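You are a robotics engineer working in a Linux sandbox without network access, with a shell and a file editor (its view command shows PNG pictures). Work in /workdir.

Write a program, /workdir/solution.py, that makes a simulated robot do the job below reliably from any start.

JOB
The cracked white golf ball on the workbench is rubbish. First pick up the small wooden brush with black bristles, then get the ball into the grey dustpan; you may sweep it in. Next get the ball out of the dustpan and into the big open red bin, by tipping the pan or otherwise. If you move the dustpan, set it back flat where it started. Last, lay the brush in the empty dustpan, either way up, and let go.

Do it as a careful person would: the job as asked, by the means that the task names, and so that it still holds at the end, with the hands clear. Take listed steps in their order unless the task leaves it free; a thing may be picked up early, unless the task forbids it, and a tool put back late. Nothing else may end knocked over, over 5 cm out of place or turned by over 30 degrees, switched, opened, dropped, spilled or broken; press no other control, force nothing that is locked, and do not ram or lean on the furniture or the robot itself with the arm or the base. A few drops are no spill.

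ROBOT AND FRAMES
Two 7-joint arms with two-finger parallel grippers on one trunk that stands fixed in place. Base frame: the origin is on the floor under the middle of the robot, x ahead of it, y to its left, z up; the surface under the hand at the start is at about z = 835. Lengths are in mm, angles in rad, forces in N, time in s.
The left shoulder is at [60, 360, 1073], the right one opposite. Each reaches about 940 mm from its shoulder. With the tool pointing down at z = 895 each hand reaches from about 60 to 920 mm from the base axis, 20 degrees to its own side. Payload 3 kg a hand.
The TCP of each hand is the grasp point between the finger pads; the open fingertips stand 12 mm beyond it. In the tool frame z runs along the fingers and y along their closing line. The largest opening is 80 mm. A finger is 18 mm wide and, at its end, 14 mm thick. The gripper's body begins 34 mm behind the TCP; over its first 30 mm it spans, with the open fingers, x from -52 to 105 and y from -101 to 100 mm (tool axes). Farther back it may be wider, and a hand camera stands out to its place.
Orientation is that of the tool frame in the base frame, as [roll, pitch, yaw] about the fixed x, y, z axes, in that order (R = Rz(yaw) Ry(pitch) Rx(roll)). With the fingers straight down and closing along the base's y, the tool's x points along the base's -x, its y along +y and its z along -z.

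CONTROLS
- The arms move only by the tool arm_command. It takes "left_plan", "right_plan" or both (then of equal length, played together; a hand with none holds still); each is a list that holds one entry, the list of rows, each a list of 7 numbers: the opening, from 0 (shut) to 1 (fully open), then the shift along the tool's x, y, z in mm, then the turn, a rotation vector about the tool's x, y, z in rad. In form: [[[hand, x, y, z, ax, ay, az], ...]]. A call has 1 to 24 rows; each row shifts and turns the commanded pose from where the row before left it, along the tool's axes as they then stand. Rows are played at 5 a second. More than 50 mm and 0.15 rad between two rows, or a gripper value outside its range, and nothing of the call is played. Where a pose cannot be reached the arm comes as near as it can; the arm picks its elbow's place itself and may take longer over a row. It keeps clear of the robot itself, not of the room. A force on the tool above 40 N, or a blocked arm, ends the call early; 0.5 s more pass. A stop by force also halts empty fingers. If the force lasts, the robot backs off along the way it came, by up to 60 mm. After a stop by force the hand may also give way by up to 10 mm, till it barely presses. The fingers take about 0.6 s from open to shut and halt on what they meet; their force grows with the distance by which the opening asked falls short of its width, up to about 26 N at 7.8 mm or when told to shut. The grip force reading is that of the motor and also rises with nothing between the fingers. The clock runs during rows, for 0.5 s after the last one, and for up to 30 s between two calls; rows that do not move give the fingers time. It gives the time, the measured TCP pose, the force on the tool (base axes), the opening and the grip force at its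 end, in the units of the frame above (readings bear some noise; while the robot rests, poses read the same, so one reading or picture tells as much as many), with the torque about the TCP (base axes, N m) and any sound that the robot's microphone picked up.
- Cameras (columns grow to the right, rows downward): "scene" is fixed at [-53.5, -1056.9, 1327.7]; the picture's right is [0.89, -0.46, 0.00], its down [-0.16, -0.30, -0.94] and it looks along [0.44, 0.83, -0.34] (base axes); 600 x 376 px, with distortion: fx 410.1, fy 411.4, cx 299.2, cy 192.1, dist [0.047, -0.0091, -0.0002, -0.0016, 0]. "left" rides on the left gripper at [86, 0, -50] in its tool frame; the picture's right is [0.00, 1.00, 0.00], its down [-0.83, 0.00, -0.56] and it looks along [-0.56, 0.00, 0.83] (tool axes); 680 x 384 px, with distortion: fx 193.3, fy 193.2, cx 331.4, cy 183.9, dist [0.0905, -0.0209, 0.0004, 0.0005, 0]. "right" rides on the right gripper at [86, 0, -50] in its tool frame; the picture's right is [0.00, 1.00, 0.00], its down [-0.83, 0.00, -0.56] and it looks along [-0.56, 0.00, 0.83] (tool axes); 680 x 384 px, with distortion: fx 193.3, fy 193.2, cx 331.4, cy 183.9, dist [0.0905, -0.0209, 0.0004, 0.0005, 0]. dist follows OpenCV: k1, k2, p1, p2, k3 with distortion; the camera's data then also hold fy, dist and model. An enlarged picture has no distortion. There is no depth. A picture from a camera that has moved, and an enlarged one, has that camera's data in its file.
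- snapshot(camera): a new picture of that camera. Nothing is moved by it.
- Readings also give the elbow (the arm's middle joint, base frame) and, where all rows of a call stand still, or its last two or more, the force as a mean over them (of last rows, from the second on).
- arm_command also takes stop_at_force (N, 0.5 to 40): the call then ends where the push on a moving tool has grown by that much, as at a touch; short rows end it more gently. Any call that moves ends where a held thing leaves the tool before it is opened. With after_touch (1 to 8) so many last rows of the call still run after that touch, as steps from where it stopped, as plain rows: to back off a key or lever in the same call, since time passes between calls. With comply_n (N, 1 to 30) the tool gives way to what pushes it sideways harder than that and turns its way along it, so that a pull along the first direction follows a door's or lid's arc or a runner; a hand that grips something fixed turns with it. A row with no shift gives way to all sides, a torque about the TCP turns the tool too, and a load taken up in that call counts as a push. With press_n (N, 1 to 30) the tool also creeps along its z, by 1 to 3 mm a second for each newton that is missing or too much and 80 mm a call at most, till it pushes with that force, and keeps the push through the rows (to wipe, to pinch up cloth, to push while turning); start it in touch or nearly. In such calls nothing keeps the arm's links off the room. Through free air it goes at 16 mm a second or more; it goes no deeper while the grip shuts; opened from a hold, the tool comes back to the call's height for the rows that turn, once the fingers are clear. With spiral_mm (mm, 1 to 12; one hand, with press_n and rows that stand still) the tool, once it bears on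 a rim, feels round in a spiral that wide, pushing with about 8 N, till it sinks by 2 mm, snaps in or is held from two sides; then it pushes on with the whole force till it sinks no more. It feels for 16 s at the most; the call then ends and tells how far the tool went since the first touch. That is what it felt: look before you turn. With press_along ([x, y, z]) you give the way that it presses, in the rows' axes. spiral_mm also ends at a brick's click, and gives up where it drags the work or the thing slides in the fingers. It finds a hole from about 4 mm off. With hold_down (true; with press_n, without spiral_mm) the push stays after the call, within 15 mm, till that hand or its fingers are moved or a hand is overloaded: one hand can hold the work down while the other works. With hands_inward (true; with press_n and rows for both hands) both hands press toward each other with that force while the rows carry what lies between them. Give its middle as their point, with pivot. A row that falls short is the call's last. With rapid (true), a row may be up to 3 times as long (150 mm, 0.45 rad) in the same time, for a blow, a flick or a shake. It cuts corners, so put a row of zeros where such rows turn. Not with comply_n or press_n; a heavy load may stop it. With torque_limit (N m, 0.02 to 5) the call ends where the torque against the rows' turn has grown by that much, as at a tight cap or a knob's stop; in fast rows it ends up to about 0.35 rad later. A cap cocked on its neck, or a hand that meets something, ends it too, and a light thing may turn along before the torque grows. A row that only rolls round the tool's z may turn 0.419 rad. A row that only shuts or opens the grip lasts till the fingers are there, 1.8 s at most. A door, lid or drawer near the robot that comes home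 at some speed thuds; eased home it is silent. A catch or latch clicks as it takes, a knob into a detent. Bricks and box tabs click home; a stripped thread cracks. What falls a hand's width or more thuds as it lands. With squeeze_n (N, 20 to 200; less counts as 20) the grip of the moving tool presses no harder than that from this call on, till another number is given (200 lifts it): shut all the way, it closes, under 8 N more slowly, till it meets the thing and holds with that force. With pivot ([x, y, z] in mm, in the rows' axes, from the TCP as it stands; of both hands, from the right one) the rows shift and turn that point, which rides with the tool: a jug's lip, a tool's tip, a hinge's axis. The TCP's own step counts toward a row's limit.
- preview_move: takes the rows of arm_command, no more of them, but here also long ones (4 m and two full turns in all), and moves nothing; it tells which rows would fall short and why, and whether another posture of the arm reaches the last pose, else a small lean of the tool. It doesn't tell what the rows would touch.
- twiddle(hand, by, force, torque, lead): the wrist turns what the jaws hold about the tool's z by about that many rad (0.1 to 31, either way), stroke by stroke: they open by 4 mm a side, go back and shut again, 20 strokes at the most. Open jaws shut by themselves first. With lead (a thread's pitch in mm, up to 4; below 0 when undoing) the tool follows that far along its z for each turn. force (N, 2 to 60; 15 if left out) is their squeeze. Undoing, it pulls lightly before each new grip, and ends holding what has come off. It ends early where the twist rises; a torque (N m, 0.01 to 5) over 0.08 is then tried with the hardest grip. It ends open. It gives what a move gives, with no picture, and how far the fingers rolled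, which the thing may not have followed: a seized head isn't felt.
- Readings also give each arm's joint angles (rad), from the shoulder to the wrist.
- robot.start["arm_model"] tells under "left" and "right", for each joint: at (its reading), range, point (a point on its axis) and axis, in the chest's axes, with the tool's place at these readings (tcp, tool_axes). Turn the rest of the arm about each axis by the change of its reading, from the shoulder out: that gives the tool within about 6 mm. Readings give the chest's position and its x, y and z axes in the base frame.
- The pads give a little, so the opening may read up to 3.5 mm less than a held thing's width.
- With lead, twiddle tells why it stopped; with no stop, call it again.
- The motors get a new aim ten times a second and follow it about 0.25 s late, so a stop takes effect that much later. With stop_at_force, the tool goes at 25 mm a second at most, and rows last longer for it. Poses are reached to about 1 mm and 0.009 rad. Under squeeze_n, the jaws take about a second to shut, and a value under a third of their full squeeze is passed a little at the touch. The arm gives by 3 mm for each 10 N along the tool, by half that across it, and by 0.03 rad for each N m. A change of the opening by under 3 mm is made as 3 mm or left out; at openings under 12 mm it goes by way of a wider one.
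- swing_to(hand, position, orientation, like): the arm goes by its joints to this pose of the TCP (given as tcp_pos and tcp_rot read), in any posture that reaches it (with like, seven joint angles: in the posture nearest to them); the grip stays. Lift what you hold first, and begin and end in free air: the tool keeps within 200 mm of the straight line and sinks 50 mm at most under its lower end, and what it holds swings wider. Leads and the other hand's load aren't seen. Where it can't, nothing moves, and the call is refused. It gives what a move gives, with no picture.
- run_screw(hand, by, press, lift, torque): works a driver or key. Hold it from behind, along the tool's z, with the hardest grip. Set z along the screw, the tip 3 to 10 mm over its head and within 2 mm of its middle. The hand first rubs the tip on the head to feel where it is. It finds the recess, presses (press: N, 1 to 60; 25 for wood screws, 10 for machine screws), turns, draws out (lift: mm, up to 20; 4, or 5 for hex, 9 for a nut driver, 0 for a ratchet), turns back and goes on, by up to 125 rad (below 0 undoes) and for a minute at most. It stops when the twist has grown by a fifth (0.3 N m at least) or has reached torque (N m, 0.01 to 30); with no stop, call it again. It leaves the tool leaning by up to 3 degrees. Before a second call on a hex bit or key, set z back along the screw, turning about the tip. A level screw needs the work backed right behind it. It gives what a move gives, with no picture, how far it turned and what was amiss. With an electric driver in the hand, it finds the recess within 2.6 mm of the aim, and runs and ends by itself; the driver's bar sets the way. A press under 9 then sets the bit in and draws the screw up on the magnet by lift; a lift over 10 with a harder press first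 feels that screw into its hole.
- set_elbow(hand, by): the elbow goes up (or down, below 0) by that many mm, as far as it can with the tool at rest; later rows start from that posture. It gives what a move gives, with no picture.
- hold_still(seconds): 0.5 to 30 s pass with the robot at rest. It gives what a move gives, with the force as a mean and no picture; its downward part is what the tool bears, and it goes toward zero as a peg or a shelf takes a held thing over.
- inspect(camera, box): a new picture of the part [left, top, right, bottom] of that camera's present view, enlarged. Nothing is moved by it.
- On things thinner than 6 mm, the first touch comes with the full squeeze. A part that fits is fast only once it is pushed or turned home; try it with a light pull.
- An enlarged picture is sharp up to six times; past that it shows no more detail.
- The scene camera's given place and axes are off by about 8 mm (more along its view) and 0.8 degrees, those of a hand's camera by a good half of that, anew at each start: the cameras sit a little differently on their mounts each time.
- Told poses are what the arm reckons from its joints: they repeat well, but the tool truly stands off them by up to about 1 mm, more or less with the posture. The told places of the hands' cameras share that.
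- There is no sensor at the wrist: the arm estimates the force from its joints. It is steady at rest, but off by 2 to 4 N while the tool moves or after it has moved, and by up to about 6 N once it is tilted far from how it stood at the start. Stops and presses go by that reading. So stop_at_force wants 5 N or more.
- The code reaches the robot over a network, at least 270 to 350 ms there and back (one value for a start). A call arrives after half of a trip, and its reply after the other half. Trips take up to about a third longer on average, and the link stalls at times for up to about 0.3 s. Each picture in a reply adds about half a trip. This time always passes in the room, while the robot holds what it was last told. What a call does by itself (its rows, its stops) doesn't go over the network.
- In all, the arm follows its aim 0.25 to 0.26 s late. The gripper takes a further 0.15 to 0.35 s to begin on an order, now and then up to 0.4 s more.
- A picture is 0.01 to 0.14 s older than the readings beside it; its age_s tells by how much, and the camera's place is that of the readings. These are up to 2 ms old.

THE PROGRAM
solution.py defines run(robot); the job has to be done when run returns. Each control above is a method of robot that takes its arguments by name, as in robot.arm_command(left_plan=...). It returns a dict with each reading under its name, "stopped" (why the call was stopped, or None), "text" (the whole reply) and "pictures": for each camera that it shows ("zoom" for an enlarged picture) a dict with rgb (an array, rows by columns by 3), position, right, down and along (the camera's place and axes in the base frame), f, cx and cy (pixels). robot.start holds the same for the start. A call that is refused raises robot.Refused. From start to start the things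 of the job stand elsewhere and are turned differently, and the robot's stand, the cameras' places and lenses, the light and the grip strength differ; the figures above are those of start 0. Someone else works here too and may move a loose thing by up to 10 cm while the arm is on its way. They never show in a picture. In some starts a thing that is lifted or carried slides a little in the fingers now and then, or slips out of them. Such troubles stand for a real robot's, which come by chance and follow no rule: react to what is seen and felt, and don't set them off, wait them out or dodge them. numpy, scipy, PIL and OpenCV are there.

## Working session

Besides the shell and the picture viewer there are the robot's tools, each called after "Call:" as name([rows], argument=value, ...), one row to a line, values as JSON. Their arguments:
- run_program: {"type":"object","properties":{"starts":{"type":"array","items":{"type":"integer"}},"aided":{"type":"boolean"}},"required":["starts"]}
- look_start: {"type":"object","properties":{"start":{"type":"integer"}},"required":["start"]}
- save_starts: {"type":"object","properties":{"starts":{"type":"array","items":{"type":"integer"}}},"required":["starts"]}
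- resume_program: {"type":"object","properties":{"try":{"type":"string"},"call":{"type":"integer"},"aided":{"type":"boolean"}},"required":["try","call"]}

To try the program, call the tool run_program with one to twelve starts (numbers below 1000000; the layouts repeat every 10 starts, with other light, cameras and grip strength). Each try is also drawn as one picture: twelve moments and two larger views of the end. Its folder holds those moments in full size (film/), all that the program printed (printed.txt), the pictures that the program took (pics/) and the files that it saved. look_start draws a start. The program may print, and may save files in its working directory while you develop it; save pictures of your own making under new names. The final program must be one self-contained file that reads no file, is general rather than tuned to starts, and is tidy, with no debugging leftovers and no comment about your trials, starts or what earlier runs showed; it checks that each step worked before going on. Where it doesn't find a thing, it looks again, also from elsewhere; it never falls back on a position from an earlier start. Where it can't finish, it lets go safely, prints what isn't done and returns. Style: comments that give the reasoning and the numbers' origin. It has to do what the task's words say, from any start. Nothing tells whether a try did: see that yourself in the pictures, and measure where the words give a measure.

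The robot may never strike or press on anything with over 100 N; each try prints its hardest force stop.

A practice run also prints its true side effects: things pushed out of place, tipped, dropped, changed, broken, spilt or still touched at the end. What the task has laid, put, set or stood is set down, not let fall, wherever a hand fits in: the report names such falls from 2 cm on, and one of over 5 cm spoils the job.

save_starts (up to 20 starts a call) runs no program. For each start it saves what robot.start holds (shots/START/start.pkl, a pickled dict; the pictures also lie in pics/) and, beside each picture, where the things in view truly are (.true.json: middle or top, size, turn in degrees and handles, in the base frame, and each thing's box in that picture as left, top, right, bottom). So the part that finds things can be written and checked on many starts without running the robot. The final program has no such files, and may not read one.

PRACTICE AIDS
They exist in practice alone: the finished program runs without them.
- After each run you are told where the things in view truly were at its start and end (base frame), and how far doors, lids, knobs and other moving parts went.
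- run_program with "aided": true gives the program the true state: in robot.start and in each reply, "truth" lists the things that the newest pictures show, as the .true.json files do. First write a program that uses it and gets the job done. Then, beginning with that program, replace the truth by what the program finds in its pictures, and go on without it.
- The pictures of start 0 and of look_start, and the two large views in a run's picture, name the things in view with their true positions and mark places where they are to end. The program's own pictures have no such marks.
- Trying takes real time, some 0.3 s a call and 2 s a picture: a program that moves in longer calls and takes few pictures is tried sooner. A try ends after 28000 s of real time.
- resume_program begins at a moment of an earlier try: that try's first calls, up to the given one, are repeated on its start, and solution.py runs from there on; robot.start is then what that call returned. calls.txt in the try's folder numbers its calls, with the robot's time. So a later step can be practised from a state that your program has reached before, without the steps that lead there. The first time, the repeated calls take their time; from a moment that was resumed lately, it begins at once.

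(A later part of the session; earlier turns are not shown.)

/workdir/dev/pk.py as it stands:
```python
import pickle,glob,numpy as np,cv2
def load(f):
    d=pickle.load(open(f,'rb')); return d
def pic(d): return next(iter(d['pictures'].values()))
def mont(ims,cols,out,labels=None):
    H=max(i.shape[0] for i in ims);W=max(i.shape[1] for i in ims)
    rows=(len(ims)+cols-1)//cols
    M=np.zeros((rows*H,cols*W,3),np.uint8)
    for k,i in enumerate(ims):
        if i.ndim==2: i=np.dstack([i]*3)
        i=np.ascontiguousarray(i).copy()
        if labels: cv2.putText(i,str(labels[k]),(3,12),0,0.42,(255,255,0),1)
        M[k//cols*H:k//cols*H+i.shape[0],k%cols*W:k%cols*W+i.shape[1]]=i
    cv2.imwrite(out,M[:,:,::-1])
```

```bash
cd /workdir; sed -n '17,75p' runs/004_start0/printed.txt | sed -e "s/, 'pan.*//" -e 's/the force on the tool changed.*tool got/FORCE/' | cut -c1-190; python3 -c "
import sys; sys.path.insert(0,'dev')
from pk import *
fs=sorted(glob.glob('runs/004_start0/k*.pkl'))
fs=[fs[i] for i in (0,1,8,9,10,11,13,14,15,17,19,21,23,24,25,28,30,31,32,34)]
mont([cv2.resize(pic(load(f))['rgb'],None,fx=.7,fy=.7,interpolation=cv2.INTER_AREA) for f in fs],4,'v/a.png',[f.split('/')[-1] for f in fs])
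"
```

```text
right -> [ 365. -611. 1020.] err [-1.8 -0.3  0.8] [0.001 0.002 0.   ] None [0.8, 2.1, -1.5] 80.0 0.0 [-0.424, -0.421, -0.265, 2.63, -0.136, 0.922, 0.48] t 27.7 []
   see brush {'brush': ([365.0, -611.0, 854.0], -61, 0), 'ball': ([558.0, 28.0, 856.0], -101, 0)
right -> [ 365. -611.  925.] err [0.1 0.6 0.1] [ 0.001 -0.     0.   ] None [-0.3, 1.3, 0.3] 80.0 0.0 [-0.405, -0.206, -0.298, 2.726, -0.103, 0.614, 0.452] t 29.5 []
   see brush {'brush': ([365.0, -611.0, 854.0], -61, 0), 'ball': ([558.0, 28.0, 856.0], -101, 0)
right -> [ 365. -611.  925.] err [ 1.3  0.3 -0.1] [ 0.001 -0.     0.   ] None [-0.9, 1.1, -0.5] 80.0 0.0 [-0.405, -0.202, -0.297, 2.724, -0.103, 0.614, 0.452] t 31.0 []
right -> [ 365. -611.  864.] err [-0.8 -0.9  0. ] [ 0.001 -0.     0.   ] None [-0.7, 1.7, 0.9] 80.0 0.1 [-0.38, -0.014, -0.312, 2.745, -0.01, 0.41, 0.38] t 34.2 []
   see brushat {'brush': ([365.0, -611.0, 854.0], -61, 0), 'ball': ([558.0, 28.0, 856.0], -101, 0)
grip right 0 46.1 26.4 [-0.7, 1.6, 0.7] None t 36.8
right -> [ 365. -611.  940.] err [0.6 0.6 0.6] [-0.004 -0.005  0.   ] None [0.3, 1.6, -2.1] 46.1 25.7 [-0.408, -0.244, -0.293, 2.712, -0.115, 0.674, 0.464] t 38.8 []
   see brushheld {'brush': ([365.0, -610.0, 931.0], -61, 0), 'ball': ([558.0, 28.0, 856.0], -101, 0)
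right -> [ 450. -560.  940.] err [ 0.4 -0.4 -1.1] [-0.002  0.002 -0.002] None [0.2, 1.5, -2.0] 46.1 25.9 [-0.297, -0.108, -0.18, 2.581, -0.037, 0.668, 0.62] t 41.1 []
   see brushheld {'brush': ([450.0, -560.0, 929.0], -61, 0), 'ball': ([558.0, 28.0, 856.0], -101, 0)
left -> [ 558.   28. 1020.] err [-0.4  0.1 -0.4] [-0.002 -0.003 -0.002] None [-1.0, 0.7, 0.3] 80.0 0.1 [0.403, 0.204, 0.194, 1.946, -0.042, 0.998, 0.616] t 44.2 []
   see ball {'brush': ([450.0, -560.0, 930.0], -61, 0), 'ball': ([558.0, 28.0, 856.0], -101, 0)
left -> [558.  28. 915.] err [ 0.6  0.4 -0.4] [ 0.007 -0.002  0.006] None [0.6, 1.6, 1.8] 80.0 0.0 [0.419, 0.356, 0.175, 2.023, -0.094, 0.773, 0.656] t 46.0 []
   see ball {'brush': ([450.0, -560.0, 930.0], -61, 0), 'ball': ([558.0, 28.0, 856.0], -101, 0)
left -> [558.  28. 915.] err [ 0.1 -0.2 -0.5] [-0.006  0.002 -0.004] None [0.4, 1.4, 0.5] 80.0 0.1 [0.414, 0.353, 0.182, 2.033, -0.086, 0.757, 0.641] t 47.5 []
left -> [558.  28. 858.] err [-0.2  0.   1. ] [ 0.002  0.005 -0.004] None [-0.3, 1.0, 0.2] 80.0 0.0 [0.433, 0.456, 0.159, 2.04, -0.124, 0.651, 0.668] t 50.6 []
   see ballat {'brush': ([450.0, -560.0, 929.0], -61, 0), 'ball': ([558.0, 28.0, 856.0], -101, 0)
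grip left 0 41.2 25.4 [-0.2, 1.1, 0.2] None t 53.3
left -> [558.  28. 935.] err [ 0.1  0.3 -0.6] [-0.002 -0.005  0.006] None [-0.6, 1.1, -0.1] 41.2 25.6 [0.412, 0.321, 0.182, 2.019, -0.072, 0.812, 0.641] t 55.3 []
   see ballheld {'brush': ([450.0, -560.0, 929.0], -61, 0), 'ball': ([558.0, 28.0, 932.0], -100, 1)
left -> [ 515. -180.  935.] err [ 0.   0.6 -0.4] [ 0.001 -0.     0.001] None [0.6, 2.0, 0.5] 41.2 25.8 [0.656, 0.637, 0.267, 1.525, -0.187, 1.004, 0.677] t 58.8 []
   see ballheldpan {'brush': ([450.0, -560.0, 929.0], -61, 0), 'ball': ([515.0, -179.0, 932.0], -118, 0)
left -> [ 515. -180.  875.] err [-0.7 -0.4  0.5] [-0.002  0.     0.001] None [0.3, 2.1, 1.9] 41.2 25.9 [0.668, 0.723, 0.25, 1.543, -0.208, 0.901, 0.689] t 60.8 []
left -> [ 515. -180.  852.] err [ 0.1 -0.1 12. ] [-0.002 -0.    -0.007] stopped in row 9 (left hand): FORCE [-0.4, 1.8, 1.1] 41.2 25.4 [0.67, 0.742, 0.246, 1.541, -0.213, 0.885, 0.682] t 63.
   see balldown {'brush': ([450.0, -560.0, 929.0], -61, 0), 'ball': ([515.0, -180.0, 860.0], -118, 0)
grip left 1 80.0 0.1 [-0.2, 1.8, 1.2] None t 65.4
   see ballfree {'brush': ([450.0, -560.0, 929.0], -61, 0), 'ball': ([515.0, -180.0, 860.0], -118, 0)
left -> [ 515. -180.  925.] err [-0.1  0.6  0.2] [-0.001 -0.002  0.003] None [-0.1, 0.1, 0.1] 80.0 0.1 [0.66, 0.649, 0.262, 1.529, -0.187, 0.988, 0.677] t 67.0 []
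   see ballpan {'brush': ([450.0, -560.0, 929.0], -61, 0), 'ball': ([515.0, -180.0, 860.0], -118, 0)
left -> [ 515. -180. 1020.] err [-0.5 -0.4 -0.1] [-0.    -0.002  0.001] None [0.5, 1.1, -1.3] 80.0 0.1 [0.656, 0.555, 0.279, 1.435, -0.155, 1.176, 0.658] t 68.9 []
   see ballpan {'brush': ([450.0, -560.0, 929.0], -61, 0), 'ball': ([515.0, -180.0, 860.0], -118, 0)
left -> [ 515. -180.  925.] err [ 0.2 -0.1  0.6] [ 0.006  0.002 -0.007] None [0.7, 1.4, 0.8] 80.0 0.0 [0.667, 0.653, 0.257, 1.524, -0.192, 0.991, 0.672] t 70.8 []
   see ballpan {'brush': ([450.0, -560.0, 929.0], -61, 0), 'ball': ([515.0, -180.0, 860.0], -118, 0)
left -> [ 515. -180.  862.] err [ 0.8  0.  -0.9] [-0.002  0.     0.001] None [-0.4, 1.1, -0.1] 80.0 0.0 [0.675, 0.747, 0.237, 1.541, -0.206, 0.878, 0.686] t 74.6 []
grip left 0 41.2 25.9 [-1.0, 1.8, 0.3] None t 76.7
left -> [ 515. -180.  935.] err [ 0.   0.  -0.8] [-0.002  0.     0.003] None [-1.3, 1.5, -0.9] 41.2 25.9 [0.665, 0.637, 0.257, 1.525, -0.178, 1.0, 0.672] t 78.6 []
   see ballheld {'brush': ([450.0, -560.0, 929.0], -61, 0), 'ball': ([515.0, -180.0, 933.0], -118, 0)
left -> [415.5  77.2 935. ] err [0.5 0.  0.8] [ 0.004 -0.003  0.002] None [0.4, 1.7, -0.9] 41.2 25.8 [0.473, -0.058, 0.201, 2.527, 0.017, 0.674, 0.696] t 82.6 []
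left -> [ 415.5   77.2 1040. ] err [-0.9  0.1  0.5] [-0.     0.003  0.002] None [-1.1, 1.3, -1.4] 41.2 25.9 [0.473, -0.251, 0.194, 2.428, 0.056, 0.96, 0.667] t 84.6 []
   see binheld {'brush': ([450.0, -560.0, 929.0], -61, 0), 'ball': ([415.0, 77.0, 1039.0], -99, 0)
left -> [ 430.8  383.9 1040. ] err [ 1.6 -0.3  0.3] [-0.002  0.004 -0.005] None [1.0, 0.6, 0.2] 41.2 26.1 [0.166, -0.52, -0.223, 2.66, -0.129, 0.991, 0.072] t 89.2 []
   see binheld {'brush': ([450.0, -560.0, 929.0], -61, 0), 'ball': ([433.0, 383.0, 1039.0], -100, 0)
left -> [430.8 383.9 960. ] err [ 0.5 -0.4  0. ] [-0.002  0.002 -0.   ] None [0.2, 0.9, 0.9] 41.2 25.4 [0.164, -0.37, -0.246, 2.77, -0.127, 0.733, 0.065] t 93.7 []
   see binin {'brush': ([450.0, -560.0, 929.0], -61, 0), 'ball': ([431.0, 384.0, 959.0], -99, 0)
left -> [430.8 383.9 890. ] err [-0.8 -0.1 -0.4] [ 0.002 -0.005 -0.   ] None [-0.8, 1.5, -0.4] 41.2 26.5 [0.18, -0.164, -0.264, 2.815, -0.094, 0.492, 0.038] t 97.8 []
   see binin {'brush': ([450.0, -560.0, 929.0], -61, 0), 'ball': ([430.0, 384.0, 888.0], -99, 1)
left -> [430.8 383.9 856. ] err [ 0.7 -0.2  7.4] [-0.002  0.     0.002] stopped in row 15 (left hand): FORCE [1.2, 2.1, 1.3] 41.2 25.7 [0.194, -0.068, -0.269, 2.815, -0.044, 0.393, 0.002] t 
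   see binin {'brush': ([450.0, -560.0, 929.0], -61, 0), 'ball': ([432.0, 384.0, 862.0], -99, 1)
grip left 0.75 60.3 0.1 [1.2, 2.1, 1.7] None t 104.0
   see binfree {'brush': ([450.0, -560.0, 929.0], -61, 0), 'ball': ([432.0, 384.0, 862.0], -99, 1)
left -> [ 430.8  383.9 1040. ] err [-0.6  0.2 -0.5] [-0.002  0.     0.002] None [-1.7, 0.5, 1.7] 60.3 0.0 [0.141, -0.524, -0.202, 2.665, -0.119, 0.995, 0.066] t 107.7 []
   see binball {'brush': ([450.0, -560.0, 929.0], -61, 0), 'ball': ([432.0, 384.0, 862.0], -99, 1)
left -> [ 450.  330. 1200.] err [-0.4 -1.   0.7] [ 0.009  0.003 -0.   ] None [-0.3, 0.6, -2.3] 60.3 0.1 [0.211, -0.335, -0.117, 2.049, -0.016, 1.723, 0.105] t 110.0 []
   see binball {'brush': ([450.0, -560.0, 929.0], -61, 0), 'ball': ([432.0, 384.0, 862.0], -99, 1)
right -> [ 515. -180.  940.] err [-0.2 -0.5 -0.6] [-0.002  0.003  0.002] None [0.1, 1.5, 0.4] 46.1 26.3 [0.264, 0.023, 0.112, 2.419, 0.002, 0.696, -1.197] t 115.7 []
   see brushpan {'brush': ([515.0, -181.0, 930.0], 90, 0), 'ball': ([432.0, 384.0, 862.0], -99, 1)
right -> [ 515. -180.  882.] err [-0.2  0.4  0.2] [ 0.    -0.003 -0.   ] None [-0.3, 2.6, 0.1] 46.1 25.5 [0.265, 0.154, 0.11, 2.435, -0.037, 0.555, -1.166] t 117.7 []
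```

View /workdir/v/a.png

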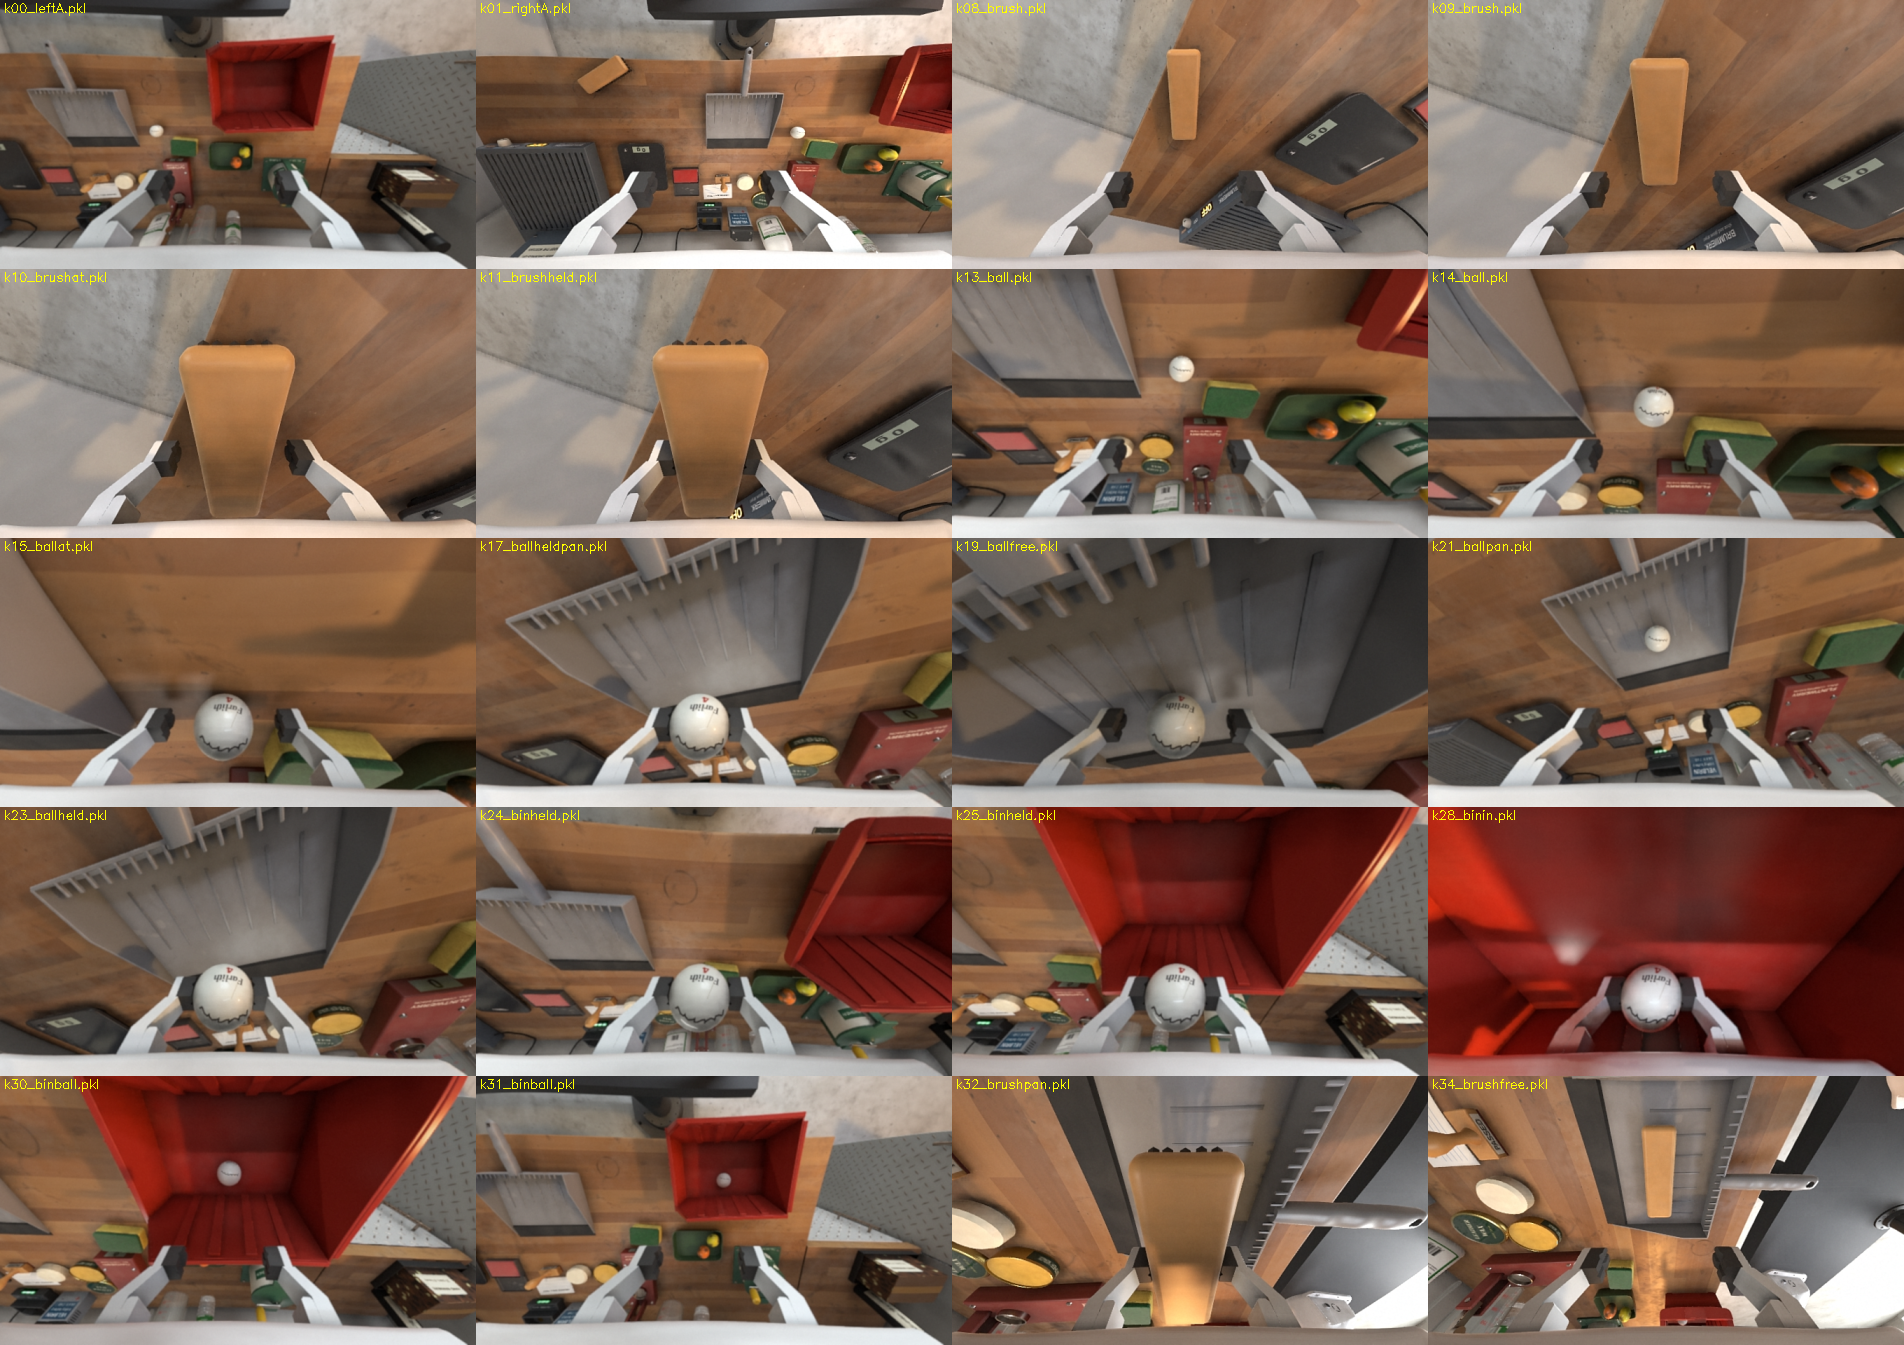

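Call:
run_program(starts=[1,2,3,4,5,6,7,8,9,10,11,12], aided=true)

```text
start 1: the program ran to its end; ended at 126 s after 80 calls; force stops 0; side effects: none; picture: runs/005_start1/film.png
truly, at the start (base frame, mm): shoe brush middle [336.0, -625.0, 854.0], turned -33.0 degrees; cracked golf ball middle [349.0, 47.0, 856.0], turned -67.0 degrees; dustpan top [450.0, -230.0, 840.0], turned 0.0 degrees; red bin middle [410.0, 351.0, 913.0], turned 0.0 degrees; tester lever middle [844.0, 30.0, 1089.0], turned to -0.0 degrees (shut 0.0, open 88.0); sponge middle [575.0, 70.0, 851.0]; ball sleeve middle [935.0, 40.0, 1440.0], turned 0.0 degrees; ball sleeve middle [935.0, 95.0, 1440.0], turned 0.0 degrees; leather wax tin middle [735.0, -90.0, 844.0], turned -90.0 degrees; ball sleeve middle [935.0, 150.0, 1440.0], turned 0.0 degrees
truly, at the end (base frame, mm): shoe brush middle [463.0, -230.0, 858.0], turned 90.0 degrees; cracked golf ball middle [436.0, 357.0, 862.0], turned -67.0 degrees; dustpan top [450.0, -230.0, 840.0], turned 0.0 degrees; red bin middle [410.0, 351.0, 913.0], turned 0.0 degrees; dustpan middle [412.0, -230.0, 867.0], turned 0.0 degrees; rubber stamp middle [720.0, -285.0, 873.0], turned -85.0 degrees; wax pad middle [735.0, -190.0, 848.0], turned -90.0 degrees; leather wax tin middle [735.0, -90.0, 844.0], turned -90.0 degrees; sponge middle [575.0, 70.0, 851.0]; used golf ball middle [593.0, 304.0, 860.0], turned -90.0 degrees; ink pad middle [740.0, -440.0, 843.0], turned -90.0 degrees; index card middle [795.0, -303.0, 836.0], turned -87.0 degrees; used golf ball middle [640.0, 270.0, 860.0], turned -20.0 degrees; used-ball tray middle [615.0, 250.0, 849.0], turned -90.0 degrees; ball washer lid middle [705.0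, 470.0, 923.0], turned to -0.0 degrees (shut 0.0, open 105.0); ball washer crank middle [710.0, 465.0, 906.0], turned to -0.0 degrees (shut 0.0, open 360.0)
truly, parts that move: tester lever turns from 0 (shut) to 88 (open) degrees: -0 at the start, -0 to -0 on the way, -0 at the end; ball washer lid turns from 0 (shut) to 105 (open) degrees: -0 at the start, -0 to -0 on the way, -0 at the end; ball washer crank turns from 0 (shut) to 360 (open) degrees: -0 at the start, -0 to -0 on the way, -0 at the end; top left drawer slides from 0 (shut) to 400 (open) mm: 0 at the start, 0 to 0 on the way, 0 at the end; bench scale tare button slides from 0 (shut) to 2 (open) mm: -0 at the start, -0 to -0 on the way, -0 at the end; top right drawer slides from 0 (shut) to 400 (open) mm: 0 at the start, 0 to 0 on the way, 0 at the end; second right drawer slides from 0 (shut) to 400 (open) mm: 0 at the start, 0 to 0 on the way, 0 at the end; left bench door turns from 0 (shut) to 100 (open) degrees: 0 at the start, 0 to 0 on the way, 0 at the end
.571, -0.072, 0.602, 2.801, 0.105, 0.405, -0.068] t 105.9 []
   see binin {'brush': ([451.0, -561.0, 930.0], -33, 1), 'ball': ([436.0, 357.0, 862.0], -67, 0), 'pan': ([450.0, -230.0], 0), 'bin': ([410.0, 351.0, 913.0], 0, 0)}
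grip left 0.75 60.1 0.1 [-0.8, 1.0, 1.1] None t 107.8
   see binfree {'brush': ([451.0, -561.0, 930.0], -33, 1), 'ball': ([436.0, 357.0, 862.0], -67, 0), 'pan': ([450.0, -230.0], 0), 'bin': ([410.0, 351.0, 913.0], 0, 0)}
left -> [ 436.  357. 1040.] err [-1.1 -0.2 -0.2] [ 0.005  0.003 -0.   ] None [2.3, 1.2, -2.5] 60.1 0.0 [-0.463, -0.557, 0.459, 2.649, 0.272, 1.014, -0.211] t 111.5 []
   see binball {'brush': ([451.0, -561.0, 930.0], -33, 1), 'ball': ([436.0, 357.0, 862.0], -67, 0), 'pan': ([450.0, -230.0], 0), 'bin': ([410.0, 351.0, 913.0], 0, 0)}
left -> [ 450.  330. 1200.] err [-0.4  0.4 -0.3] [ 0.001  0.001 -0.003] None [0.1, 0.4, 0.4] 60.1 0.0 [-0.478, -0.375, 0.45, 2.049, 0.138, 1.733, -0.08] t 114.0 []
   see binball {'brush': ([451.0, -561.0, 930.0], -33, 1), 'ball': ([436.0, 357.0, 862.0], -67, 0), 'pan': ([450.0, -230.0], 0), 'bin': ([410.0, 351.0, 913.0], 0, 0)}
right -> [ 465. -230.  940.] err [-0.3  0.1  0.1] [-0.004  0.002 -0.003] None [1.4, -0.8, -2.8] 46.1 43.7 [0.414, -0.15, -0.105, 2.625, -0.024, 0.663, -1.239] t 118.9 []
   see brushpan {'brush': ([465.0, -229.0, 930.0], 90, 0), 'ball': ([436.0, 357.0, 862.0], -67, 0), 'pan': ([450.0, -230.0], 0), 'bin': ([410.0, 351.0, 913.0], 0, 0)}
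right -> [ 465. -230.  882.] err [-0.5  0.1  0.7] [ 0.002 -0.005  0.004] None [0.2, -1.9, -0.4] 45.6 42.3 [0.415, 0.002, -0.103, 2.646, -0.01, 0.497, -1.253] t 121.0 []
right -> [ 465. -230.  858.] err [-0.7 -0.4 24.8] [ 0.004 -0.006  0.002] stopped in row 2 (right hand): the force on the tool changed by as much as was asked; the commanded pose now lies on the row's line, as far along as the tool got [0.3, -2.5, -1.2] 45.2 40.4 [0.414, 0.0, -0.103, 2.646, -0.009, 0.499, -1.255] t 122.3 []
   see brushdown {'brush': ([464.0, -230.0, 858.0], 90, 1), 'ball': ([436.0, 357.0, 862.0], -67, 0), 'pan': ([450.0, -230.0], 0), 'bin': ([410.0, 351.0, 913.0], 0, 0)}
grip right 1 79.9 0.0 [0.1, -2.1, -1.2] None t 124.2
right -> [ 465. -230. 1020.] err [ 0.4 -0.8  0. ] [0.002 0.002 0.002] None [-0.4, -1.9, -2.0] 79.9 0.0 [0.401, -0.305, -0.091, 2.539, -0.031, 0.906, -1.239] t 125.8 []
   see brushfree {'brush': ([463.0, -230.0, 858.0], 90, 0), 'ball': ([436.0, 357.0, 862.0], -67, 0), 'pan': ([450.0, -230.0], 0), 'bin': ([410.0, 351.0, 913.0], 0, 0)}

start 2: the program ran to its end; ended at 126 s after 80 calls; force stops 0; side effects: none; picture: runs/005_start2/film.png
truly, at the start (base frame, mm): shoe brush middle [481.0, -533.0, 854.0], turned -76.0 degrees; cracked golf ball middle [525.0, 70.0, 856.0], turned -47.0 degrees; dustpan top [500.0, -180.0, 840.0], turned 0.0 degrees; red bin middle [396.0, 373.0, 913.0], turned 0.0 degrees
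truly, at the end (base frame, mm): shoe brush middle [515.0, -179.0, 858.0], turned -90.0 degrees; cracked golf ball middle [423.0, 379.0, 862.0], turned -47.0 degrees; dustpan top [500.0, -180.0, 840.0], turned 0.0 degrees; red bin middle [396.0, 373.0, 913.0], turned 0.0 degrees; dustpan middle [462.0, -180.0, 867.0], turned 0.0 degrees; rubber stamp middle [770.0, -235.0, 873.0], turned -85.0 degrees; wax pad middle [785.0, -140.0, 848.0], turned -90.0 degrees; leather wax tin middle [785.0, -40.0, 844.0], turned -90.0 degrees; sponge middle [625.0, 120.0, 851.0]; ink pad middle [790.0, -390.0, 843.0], turned -90.0 degrees; index card middle [845.0, -253.0, 836.0], turned -87.0 degrees; used golf ball middle [643.0, 354.0, 860.0], turned -90.0 degrees; used golf ball middle [690.0, 320.0, 860.0], turned -20.0 degrees; used-ball tray middle [665.0, 300.0, 849.0], turned -90.0 degrees; wax tin lid middle [890.0, -55.0, 839.0], turned -104.0 degrees
truly, parts that move: tester lever turns from 0 (shut) to 88 (open) degrees: -0 at the start, -0 to -0 on the way, -0 at the end; ball washer lid turns from 0 (shut) to 105 (open) degrees: -0 at the start, -0 to -0 on the way, -0 at the end; ball washer crank turns from 0 (shut) to 360 (open) degrees: -0 at the start, -0 to -0 on the way, -0 at the end; bench scale tare button slides from 0 (shut) to 2 (open) mm: -0 at the start, -0 to -0 on the way, -0 at the end; top left drawer slides from 0 (shut) to 400 (open) mm: 0 at the start, 0 to 0 on the way, 0 at the end
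[0.272, -0.096, -0.344, 2.84, -0.093, 0.4, 0.012] t 103.4 []
   see binin {'brush': ([450.0, -559.0, 929.0], -76, 1), 'ball': ([423.0, 379.0, 862.0], -47, 1), 'pan': ([500.0, -180.0], 0), 'bin': ([396.0, 373.0, 913.0], 0, 0)}
grip left 0.75 60.3 0.1 [-0.4, 1.8, -1.0] None t 105.1
   see binfree {'brush': ([450.0, -559.0, 929.0], -76, 1), 'ball': ([423.0, 379.0, 862.0], -47, 1), 'pan': ([500.0, -180.0], 0), 'bin': ([396.0, 373.0, 913.0], 0, 0)}
left -> [ 422.  379. 1040.] err [-0.6  0.2  1.1] [-0.001  0.004  0.007] None [0.0, -0.1, -2.0] 60.3 0.1 [0.206, -0.567, -0.251, 2.688, -0.159, 1.007, 0.084] t 108.8 []
   see binball {'brush': ([450.0, -559.0, 929.0], -76, 1), 'ball': ([423.0, 379.0, 862.0], -47, 1), 'pan': ([500.0, -180.0], 0), 'bin': ([396.0, 373.0, 913.0], 0, 0)}
left -> [ 450.  330. 1200.] err [ 1.   0.3 -0.5] [-0.005 -0.    -0.002] None [-0.8, 1.2, -2.0] 60.3 0.0 [0.276, -0.332, -0.18, 2.046, -0.019, 1.721, 0.113] t 111.1 []
   see binball {'brush': ([450.0, -559.0, 929.0], -76, 1), 'ball': ([423.0, 379.0, 862.0], -47, 1), 'pan': ([500.0, -180.0], 0), 'bin': ([396.0, 373.0, 913.0], 0, 0)}
right -> [ 515. -180.  940.] err [ 0.5  0.  -0.7] [-0.004 -0.    -0.002] None [0.1, -0.4, 1.4] 46.0 33.9 [0.286, 0.028, 0.091, 2.416, -0.007, 0.698, -1.187] t 116.4 []
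   see brushpan {'brush': ([516.0, -179.0, 929.0], -90, 0), 'ball': ([423.0, 379.0, 862.0], -47, 1), 'pan': ([500.0, -180.0], 0), 'bin': ([396.0, 373.0, 913.0], 0, 0)}
right -> [ 515. -180.  882.] err [-0.1 -0.4  1.1] [-0.002 -0.    -0.002] None [0.5, 0.7, 0.6] 46.0 33.8 [0.284, 0.15, 0.089, 2.438, -0.028, 0.552, -1.173] t 118.5 []
right -> [ 515. -180.  858.] err [ 0.   0.1 10.4] [-0.002 -0.    -0.002] stopped in row 10 (right hand): the force on the tool changed by as much as was asked; the commanded pose now lies on the row's line, as far along as the tool got [-1.3, 0.6, 0.2] 46.0 34.4 [0.284, 0.187, 0.089, 2.438, -0.035, 0.515, -1.168] t 121.4 []
   see brushdown {'brush': ([515.0, -179.0, 858.0], -90, 0), 'ball': ([423.0, 379.0, 862.0], -47, 1), 'pan': ([500.0, -180.0], 0), 'bin': ([396.0, 373.0, 913.0], 0, 0)}
grip right 1 80.1 0.2 [-1.1, 0.4, 0.2] None t 123.5
right -> [ 515. -180. 1020.] err [ 0.  -0.6  0.3] [ 0.006 -0.     0.005] None [0.3, 0.6, 2.2] 80.1 0.0 [0.272, -0.11, 0.099, 2.335, 0.017, 0.922, -1.213] t 125.3 []
   see brushfree {'brush': ([515.0, -179.0, 858.0], -90, 0), 'ball': ([423.0, 379.0, 862.0], -47, 1), 'pan': ([500.0, -180.0], 0), 'bin': ([396.0, 373.0, 913.0], 0, 0)}

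start 3: the program ran to its end; ended at 127 s after 80 calls; force stops 0; side effects: none; picture: runs/005_start3/film.png
truly, at the start (base frame, mm): shoe brush middle [449.0, -582.0, 854.0], turned 34.0 degrees; cracked golf ball middle [608.0, 10.0, 856.0], turned 163.0 degrees; dustpan top [550.0, -180.0, 840.0], turned 0.0 degrees; red bin middle [498.0, 430.0, 913.0], turned 4.0 degrees; tester lever middle [944.0, 80.0, 1089.0], turned to -0.0 degrees (shut 0.0, open 88.0)
truly, at the end (base frame, mm): shoe brush middle [565.0, -180.0, 858.0], turned 90.0 degrees; cracked golf ball middle [523.0, 439.0, 862.0], turned 167.0 degrees; dustpan top [550.0, -180.0, 840.0], turned 0.0 degrees; red bin middle [498.0, 430.0, 913.0], turned 4.0 degrees; dustpan middle [512.0, -180.0, 867.0], turned 0.0 degrees; rubber stamp middle [820.0, -235.0, 873.0], turned -85.0 degrees; wax pad middle [835.0, -140.0, 848.0], turned -90.0 degrees; leather wax tin middle [835.0, -40.0, 844.0], turned -90.0 degrees; sponge middle [675.0, 120.0, 851.0]; ink pad middle [840.0, -390.0, 843.0], turned -90.0 degrees; index card middle [895.0, -253.0, 836.0], turned -87.0 degrees; used golf ball middle [693.0, 354.0, 860.0], turned -90.0 degrees; wax tin lid middle [940.0, -55.0, 839.0], turned -104.0 degrees; used-ball tray middle [715.0, 300.0, 849.0], turned -90.0 degrees; used golf ball middle [740.0, 320.0, 860.0], turned -20.0 degrees
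truly, parts that move: tester lever turns from 0 (shut) to 88 (open) degrees: -0 at the start, -0 to -0 on the way, -0 at the end; ball washer lid turns from 0 (shut) to 105 (open) degrees: -0 at the start, -0 to -0 on the way, -0 at the end; ball washer crank turns from 0 (shut) to 360 (open) degrees: -0 at the start, -0 to -0 on the way, -0 at the end; bench scale tare button slides from 0 (shut) to 2 (open) mm: -0 at the start, -0 to -0 on the way, -0 at the end; top right drawer slides from 0 (shut) to 400 (open) mm: 0 at the start, 0 to 0 on the way, 0 at the end
 41.4 21.4 [0.051, 0.159, -0.209, 2.499, 0.073, 0.49, -0.155] t 104.2 []
   see binin {'brush': ([450.0, -560.0, 931.0], 34, 0), 'ball': ([523.0, 439.0, 862.0], 167, 1), 'pan': ([550.0, -180.0], 0), 'bin': ([498.0, 430.0, 913.0], 4, 0)}
grip left 0.75 60.5 0.1 [-0.1, 1.0, 2.0] None t 106.1
   see binfree {'brush': ([450.0, -560.0, 931.0], 34, 0), 'ball': ([523.0, 439.0, 862.0], 167, 1), 'pan': ([550.0, -180.0], 0), 'bin': ([498.0, 430.0, 913.0], 4, 0)}
left -> [ 523.5  437.8 1040. ] err [-0.2 -1.9 -1. ] [-0.002  0.     0.004] None [-0.2, 0.2, -0.5] 60.5 0.2 [0.047, -0.199, -0.206, 2.377, -0.049, 0.962, -0.052] t 109.8 []
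   see binball {'brush': ([450.0, -560.0, 931.0], 34, 0), 'ball': ([523.0, 439.0, 862.0], 167, 1), 'pan': ([550.0, -180.0], 0), 'bin': ([498.0, 430.0, 913.0], 4, 0)}
left -> [ 450.  330. 1200.] err [-0.3  0.3 -0.3] [0.008 0.008 0.003] None [0.1, 0.4, 0.0] 60.5 0.1 [0.136, -0.337, -0.056, 2.054, -0.002, 1.714, 0.089] t 112.3 []
   see binball {'brush': ([450.0, -560.0, 931.0], 34, 0), 'ball': ([523.0, 439.0, 862.0], 167, 1), 'pan': ([550.0, -180.0], 0), 'bin': ([498.0, 430.0, 913.0], 4, 0)}
right -> [ 565. -180.  940.] err [-0.1  0.1 -1. ] [ 0.002 -0.002 -0.   ] None [0.4, -0.9, -2.0] 46.0 22.5 [0.25, 0.148, 0.094, 2.251, -0.024, 0.744, -1.21] t 117.5 []
   see brushpan {'brush': ([565.0, -179.0, 930.0], 90, 0), 'ball': ([523.0, 439.0, 862.0], 167, 1), 'pan': ([550.0, -180.0], 0), 'bin': ([498.0, 430.0, 913.0], 4, 0)}
right -> [ 565. -180.  882.] err [-0.3 -0.1  0.1] [ 0.001 -0.002 -0.002] None [0.2, -0.2, -0.6] 46.0 22.5 [0.25, 0.26, 0.091, 2.274, -0.044, 0.609, -1.196] t 119.6 []
right -> [ 565. -180.  858.] err [0.6 0.3 9.3] [-0.004 -0.    -0.002] stopped in row 11 (right hand): the force on the tool changed by as much as was asked; the commanded pose now lies on the row's line, as far along as the tool got [-0.6, -0.1, 1.2] 46.0 22.7 [0.25, 0.295, 0.091, 2.274, -0.049, 0.571, -1.192] t 122.8 []
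   see brushdown {'brush': ([566.0, -179.0, 858.0], 90, 0), 'ball': ([523.0, 439.0, 862.0], 167, 1), 'pan': ([550.0, -180.0], 0), 'bin': ([498.0, 430.0, 913.0], 4, 0)}
grip right 1 80.0 0.1 [0.1, -0.4, -0.1] None t 124.7
right -> [ 565. -180. 1020.] err [-0.3 -0.8  0.6] [0.004 0.005 0.007] None [-0.1, -0.5, -0.3] 80.0 0.1 [0.229, 0.021, 0.11, 2.18, 0.005, 0.942, -1.241] t 126.3 []
   see brushfree {'brush': ([565.0, -180.0, 858.0], 90, 0), 'ball': ([523.0, 439.0, 862.0], 167, 1), 'pan': ([550.0, -180.0], 0), 'bin': ([498.0, 430.0, 913.0], 4, 0)}

start 4: the program ran to its end; ended at 129 s after 80 calls; force stops 0; side effects: none; picture: runs/005_start4/film.png
truly, at the start (base frame, mm): shoe brush middle [385.0, -400.0, 854.0], turned 167.0 degrees; cracked golf ball middle [388.0, 7.0, 856.0], turned 109.0 degrees; dustpan top [450.0, -180.0, 840.0], turned 0.0 degrees; red bin middle [352.0, 425.0, 913.0], turned 5.0 degrees; dustpan middle [412.0, -180.0, 867.0], turned 0.0 degrees; tester lever middle [844.0, 80.0, 1089.0], turned to -0.0 degrees (shut 0.0, open 88.0); rubber stamp middle [720.0, -235.0, 873.0], turned -85.0 degrees
truly, at the end (base frame, mm): shoe brush middle [465.0, -180.0, 858.0], turned -90.0 degrees; cracked golf ball middle [378.0, 434.0, 862.0], turned 114.0 degrees; dustpan top [450.0, -181.0, 840.0], turned 0.0 degrees; red bin middle [352.0, 425.0, 913.0], turned 5.0 degrees; dustpan middle [412.0, -181.0, 867.0], turned 0.0 degrees; rubber stamp middle [720.0, -235.0, 873.0], turned -85.0 degrees; wax pad middle [735.0, -140.0, 848.0], turned -90.0 degrees; leather wax tin middle [735.0, -40.0, 844.0], turned -90.0 degrees; sponge middle [575.0, 120.0, 851.0]; used golf ball middle [593.0, 354.0, 860.0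], turned -90.0 degrees; ink pad middle [740.0, -390.0, 843.0], turned -90.0 degrees; index card middle [795.0, -253.0, 836.0], turned -87.0 degrees; used golf ball middle [640.0, 320.0, 860.0], turned -20.0 degrees; used-ball tray middle [615.0, 300.0, 849.0], turned -90.0 degrees; ball washer lid middle [705.0, 520.0, 923.0], turned to -0.0 degrees (shut 0.0, open 105.0); ball washer crank middle [710.0, 515.0, 906.0], turned to -0.0 degrees (shut 0.0, open 360.0)
truly, parts that move: tester lever turns from 0 (shut) to 88 (open) degrees: -0 at the start, -0 to -0 on the way, -0 at the end; ball washer lid turns from 0 (shut) to 105 (open) degrees: -0 at the start, -0 to -0 on the way, -0 at the end; ball washer crank turns from 0 (shut) to 360 (open) degrees: -0 at the start, -0 to -0 on the way, -0 at the end; bench scale tare button slides from 0 (shut) to 2 (open) mm: -0 at the start, -0 to -0 on the way, -0 at the end; dryer dial turns from 0 (shut) to 180 (open) degrees: 0 at the start, 0 to 0 on the way, 0 at the end
0.045, -0.194, -0.319, 2.953, -0.173, 0.382, -0.017] t 105.7 []
   see binin {'brush': ([450.0, -560.0, 930.0], 167, 0), 'ball': ([378.0, 434.0, 862.0], 114, 1), 'pan': ([450.0, -181.0], 0), 'bin': ([352.0, 425.0, 913.0], 5, 0)}
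grip left 0.75 60.0 0.1 [-1.4, 0.8, 2.4] None t 107.8
   see binfree {'brush': ([450.0, -560.0, 930.0], 167, 0), 'ball': ([378.0, 434.0, 862.0], 114, 1), 'pan': ([450.0, -181.0], 0), 'bin': ([352.0, 425.0, 913.0], 5, 0)}
left -> [ 377.4  433.2 1040. ] err [ 0.  -0.2  0. ] [ 0.004 -0.002 -0.005] None [-0.3, 0.5, -0.5] 60.0 0.0 [0.005, -0.698, -0.225, 2.78, -0.169, 1.054, -0.002] t 111.6 []
   see binball {'brush': ([450.0, -560.0, 930.0], 167, 0), 'ball': ([378.0, 434.0, 862.0], 114, 1), 'pan': ([450.0, -181.0], 0), 'bin': ([352.0, 425.0, 913.0], 5, 0)}
left -> [ 450.  330. 1200.] err [-0.2  1.5  0.7] [-0.007  0.001 -0.003] None [0.8, 0.8, -0.3] 60.0 0.0 [0.154, -0.332, -0.08, 2.047, 0.005, 1.723, 0.082] t 114.2 []
   see binball {'brush': ([450.0, -560.0, 930.0], 167, 0), 'ball': ([378.0, 434.0, 862.0], 114, 1), 'pan': ([450.0, -181.0], 0), 'bin': ([352.0, 425.0, 913.0], 5, 0)}
right -> [ 465. -181.  940.] err [-0.5 -0.2  0.4] [ 0.002  0.005 -0.002] None [0.3, -0.1, -1.9] 46.0 42.7 [0.38, -0.101, 0.035, 2.569, 0.016, 0.675, -1.166] t 119.4 []
   see brushpan {'brush': ([465.0, -180.0, 931.0], -90, 0), 'ball': ([378.0, 434.0, 862.0], 114, 1), 'pan': ([450.0, -181.0], 0), 'bin': ([352.0, 425.0, 913.0], 5, 0)}
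right -> [ 465. -181.  882.] err [ 0.4 -0.2  1.1] [-0.004  0.002  0.002] None [-0.7, 0.4, -1.6] 46.0 42.7 [0.375, 0.042, 0.038, 2.592, -0.002, 0.503, -1.157] t 121.6 []
right -> [ 465. -181.  858.] err [0.6 0.  9.9] [-0.002 -0.002  0.002] stopped in row 10 (right hand): the force on the tool changed by as much as was asked; the commanded pose now lies on the row's line, as far along as the tool got [-1.7, -0.2, 0.5] 46.0 43.0 [0.375, 0.086, 0.038, 2.59, -0.01, 0.466, -1.148] t 124.5 []
   see brushdown {'brush': ([465.0, -180.0, 858.0], -90, 0), 'ball': ([378.0, 434.0, 862.0], 114, 1), 'pan': ([450.0, -181.0], 0), 'bin': ([352.0, 425.0, 913.0], 5, 0)}
grip right 1 80.0 0.0 [-1.6, 0.1, 0.8] None t 126.5
right -> [ 465. -181. 1020.] err [0.4 0.3 0.3] [-0.002  0.     0.002] None [0.0, 0.6, -1.1] 80.0 0.0 [0.372, -0.25, 0.044, 2.485, 0.012, 0.904, -1.166] t 128.1 []
   see brushfree {'brush': ([465.0, -180.0, 858.0], -90, 0), 'ball': ([378.0, 434.0, 862.0], 114, 1), 'pan': ([450.0, -181.0], 0), 'bin': ([352.0, 425.0, 913.0], 5, 0)}

start 5: the program ran to its end; ended at 131 s after 80 calls; force stops 0; side effects: none; picture: runs/005_start5/film.png
truly, at the start (base frame, mm): shoe brush middle [490.0, -387.0, 854.0], turned 150.0 degrees; cracked golf ball middle [426.0, 76.0, 856.0], turned -106.0 degrees; dustpan top [488.0, -135.0, 840.0], turned -176.0 degrees; red bin middle [510.0, 401.0, 913.0], turned 0.0 degrees
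truly, at the end (base frame, mm): shoe brush middle [474.0, -145.0, 858.0], turned -86.0 degrees; cracked golf ball middle [536.0, 407.0, 862.0], turned -106.0 degrees; dustpan top [488.0, -135.0, 840.0], turned -176.0 degrees; red bin middle [510.0, 401.0, 913.0], turned 0.0 degrees; dustpan middle [526.0, -132.0, 867.0], turned -176.0 degrees; sponge middle [675.0, 120.0, 851.0]; rubber stamp middle [820.0, -235.0, 873.0], turned -85.0 degrees; wax pad middle [835.0, -140.0, 848.0], turned -90.0 degrees; leather wax tin middle [835.0, -40.0, 844.0], turned -90.0 degrees; used golf ball middle [693.0, 354.0, 860.0], turned -90.0 degrees; used-ball tray middle [715.0, 300.0, 849.0], turned -90.0 degrees; used golf ball middle [740.0, 320.0, 860.0], turned -20.0 degrees
truly, parts that move: ball washer lid turns from 0 (shut) to 105 (open) degrees: -0 at the start, -0 to -0 on the way, -0 at the end; ball washer crank turns from 0 (shut) to 360 (open) degrees: -0 at the start, -0 to -0 on the way, -0 at the end; bench scale tare button slides from 0 (shut) to 2 (open) mm: -0 at the start, -0 to -0 on the way, -0 at the end; right bench door turns from 0 (shut) to 100 (open) degrees: 0 at the start, 0 to 0 on the way, 0 at the end; top right drawer slides from 0 (shut) to 400 (open) mm: 0 at the start, 0 to 0 on the way, 0 at the end; top left drawer slides from 0 (shut) to 400 (open) mm: 0 at the start, 0 to 0 on the way, 0 at the end; left bench door turns from 0 (shut) to 100 (open) degrees: 0 at the start, 0 to 0 on the way, 0 at the end; tester lever turns from 0 (shut) to 88 (open) degrees: -0 at the start, -0 to -0 on the way, -0 at the end
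49, -0.117] t 107.4 []
   see binin {'brush': ([442.0, -555.0, 930.0], 150, 0), 'ball': ([536.0, 407.0, 862.0], -106, 0), 'pan': ([488.0, -135.0], -176), 'bin': ([510.0, 401.0, 913.0], 0, 0)}
grip left 0.75 60.1 0.2 [-0.8, -1.0, 1.3] None t 109.3
   see binfree {'brush': ([442.0, -555.0, 930.0], 150, 0), 'ball': ([536.0, 407.0, 862.0], -106, 0), 'pan': ([488.0, -135.0], -176), 'bin': ([510.0, 401.0, 913.0], 0, 0)}
left -> [ 536.  407. 1040.] err [0.9 0.  0.9] [ 0.004 -0.002 -0.006] None [-1.9, -0.4, -1.5] 60.1 0.0 [-0.019, -0.169, -0.077, 2.342, -0.021, 0.969, -0.087] t 113.1 []
   see binball {'brush': ([442.0, -555.0, 930.0], 150, 0), 'ball': ([536.0, 407.0, 862.0], -106, 0), 'pan': ([488.0, -135.0], -176), 'bin': ([510.0, 401.0, 913.0], 0, 0)}
left -> [ 450.  330. 1200.] err [ 0.6  0.  -0.6] [0.001 0.001 0.001] None [-0.5, -2.2, 0.3] 60.1 0.1 [0.044, -0.328, 0.019, 2.047, 0.023, 1.719, 0.061] t 115.5 []
   see binball {'brush': ([442.0, -555.0, 930.0], 150, 0), 'ball': ([536.0, 407.0, 862.0], -106, 0), 'pan': ([488.0, -135.0], -176), 'bin': ([510.0, 401.0, 913.0], 0, 0)}
right -> [ 473.1 -135.7  940. ] err [-0.  -0.   0.3] [-0.    -0.003 -0.003] None [-0.3, -1.3, 1.4] 46.0 40.1 [0.403, -0.024, 0.096, 2.477, 0.0, 0.691, -1.14] t 121.2 []
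   see brushpan {'brush': ([474.0, -145.0, 930.0], -86, 0), 'ball': ([536.0, 407.0, 862.0], -106, 0), 'pan': ([488.0, -135.0], -176), 'bin': ([510.0, 401.0, 913.0], 0, 0)}
right -> [ 473.1 -135.7  882. ] err [ 0.8 -0.4 -0.4] [ 0.002 -0.002  0.001] None [0.7, -1.0, -0.1] 46.0 40.0 [0.398, 0.112, 0.096, 2.498, -0.024, 0.534, -1.129] t 123.4 []
right -> [ 473.1 -135.7  858. ] err [ 0.2 -0.3  9.7] [ 0.004 -0.002  0.001] stopped in row 10 (right hand): the force on the tool changed by as much as was asked; the commanded pose now lies on the row's line, as far along as the tool got [0.1, -1.2, 0.6] 46.0 39.7 [0.398, 0.147, 0.094, 2.499, -0.031, 0.501, -1.124] t 126.2 []
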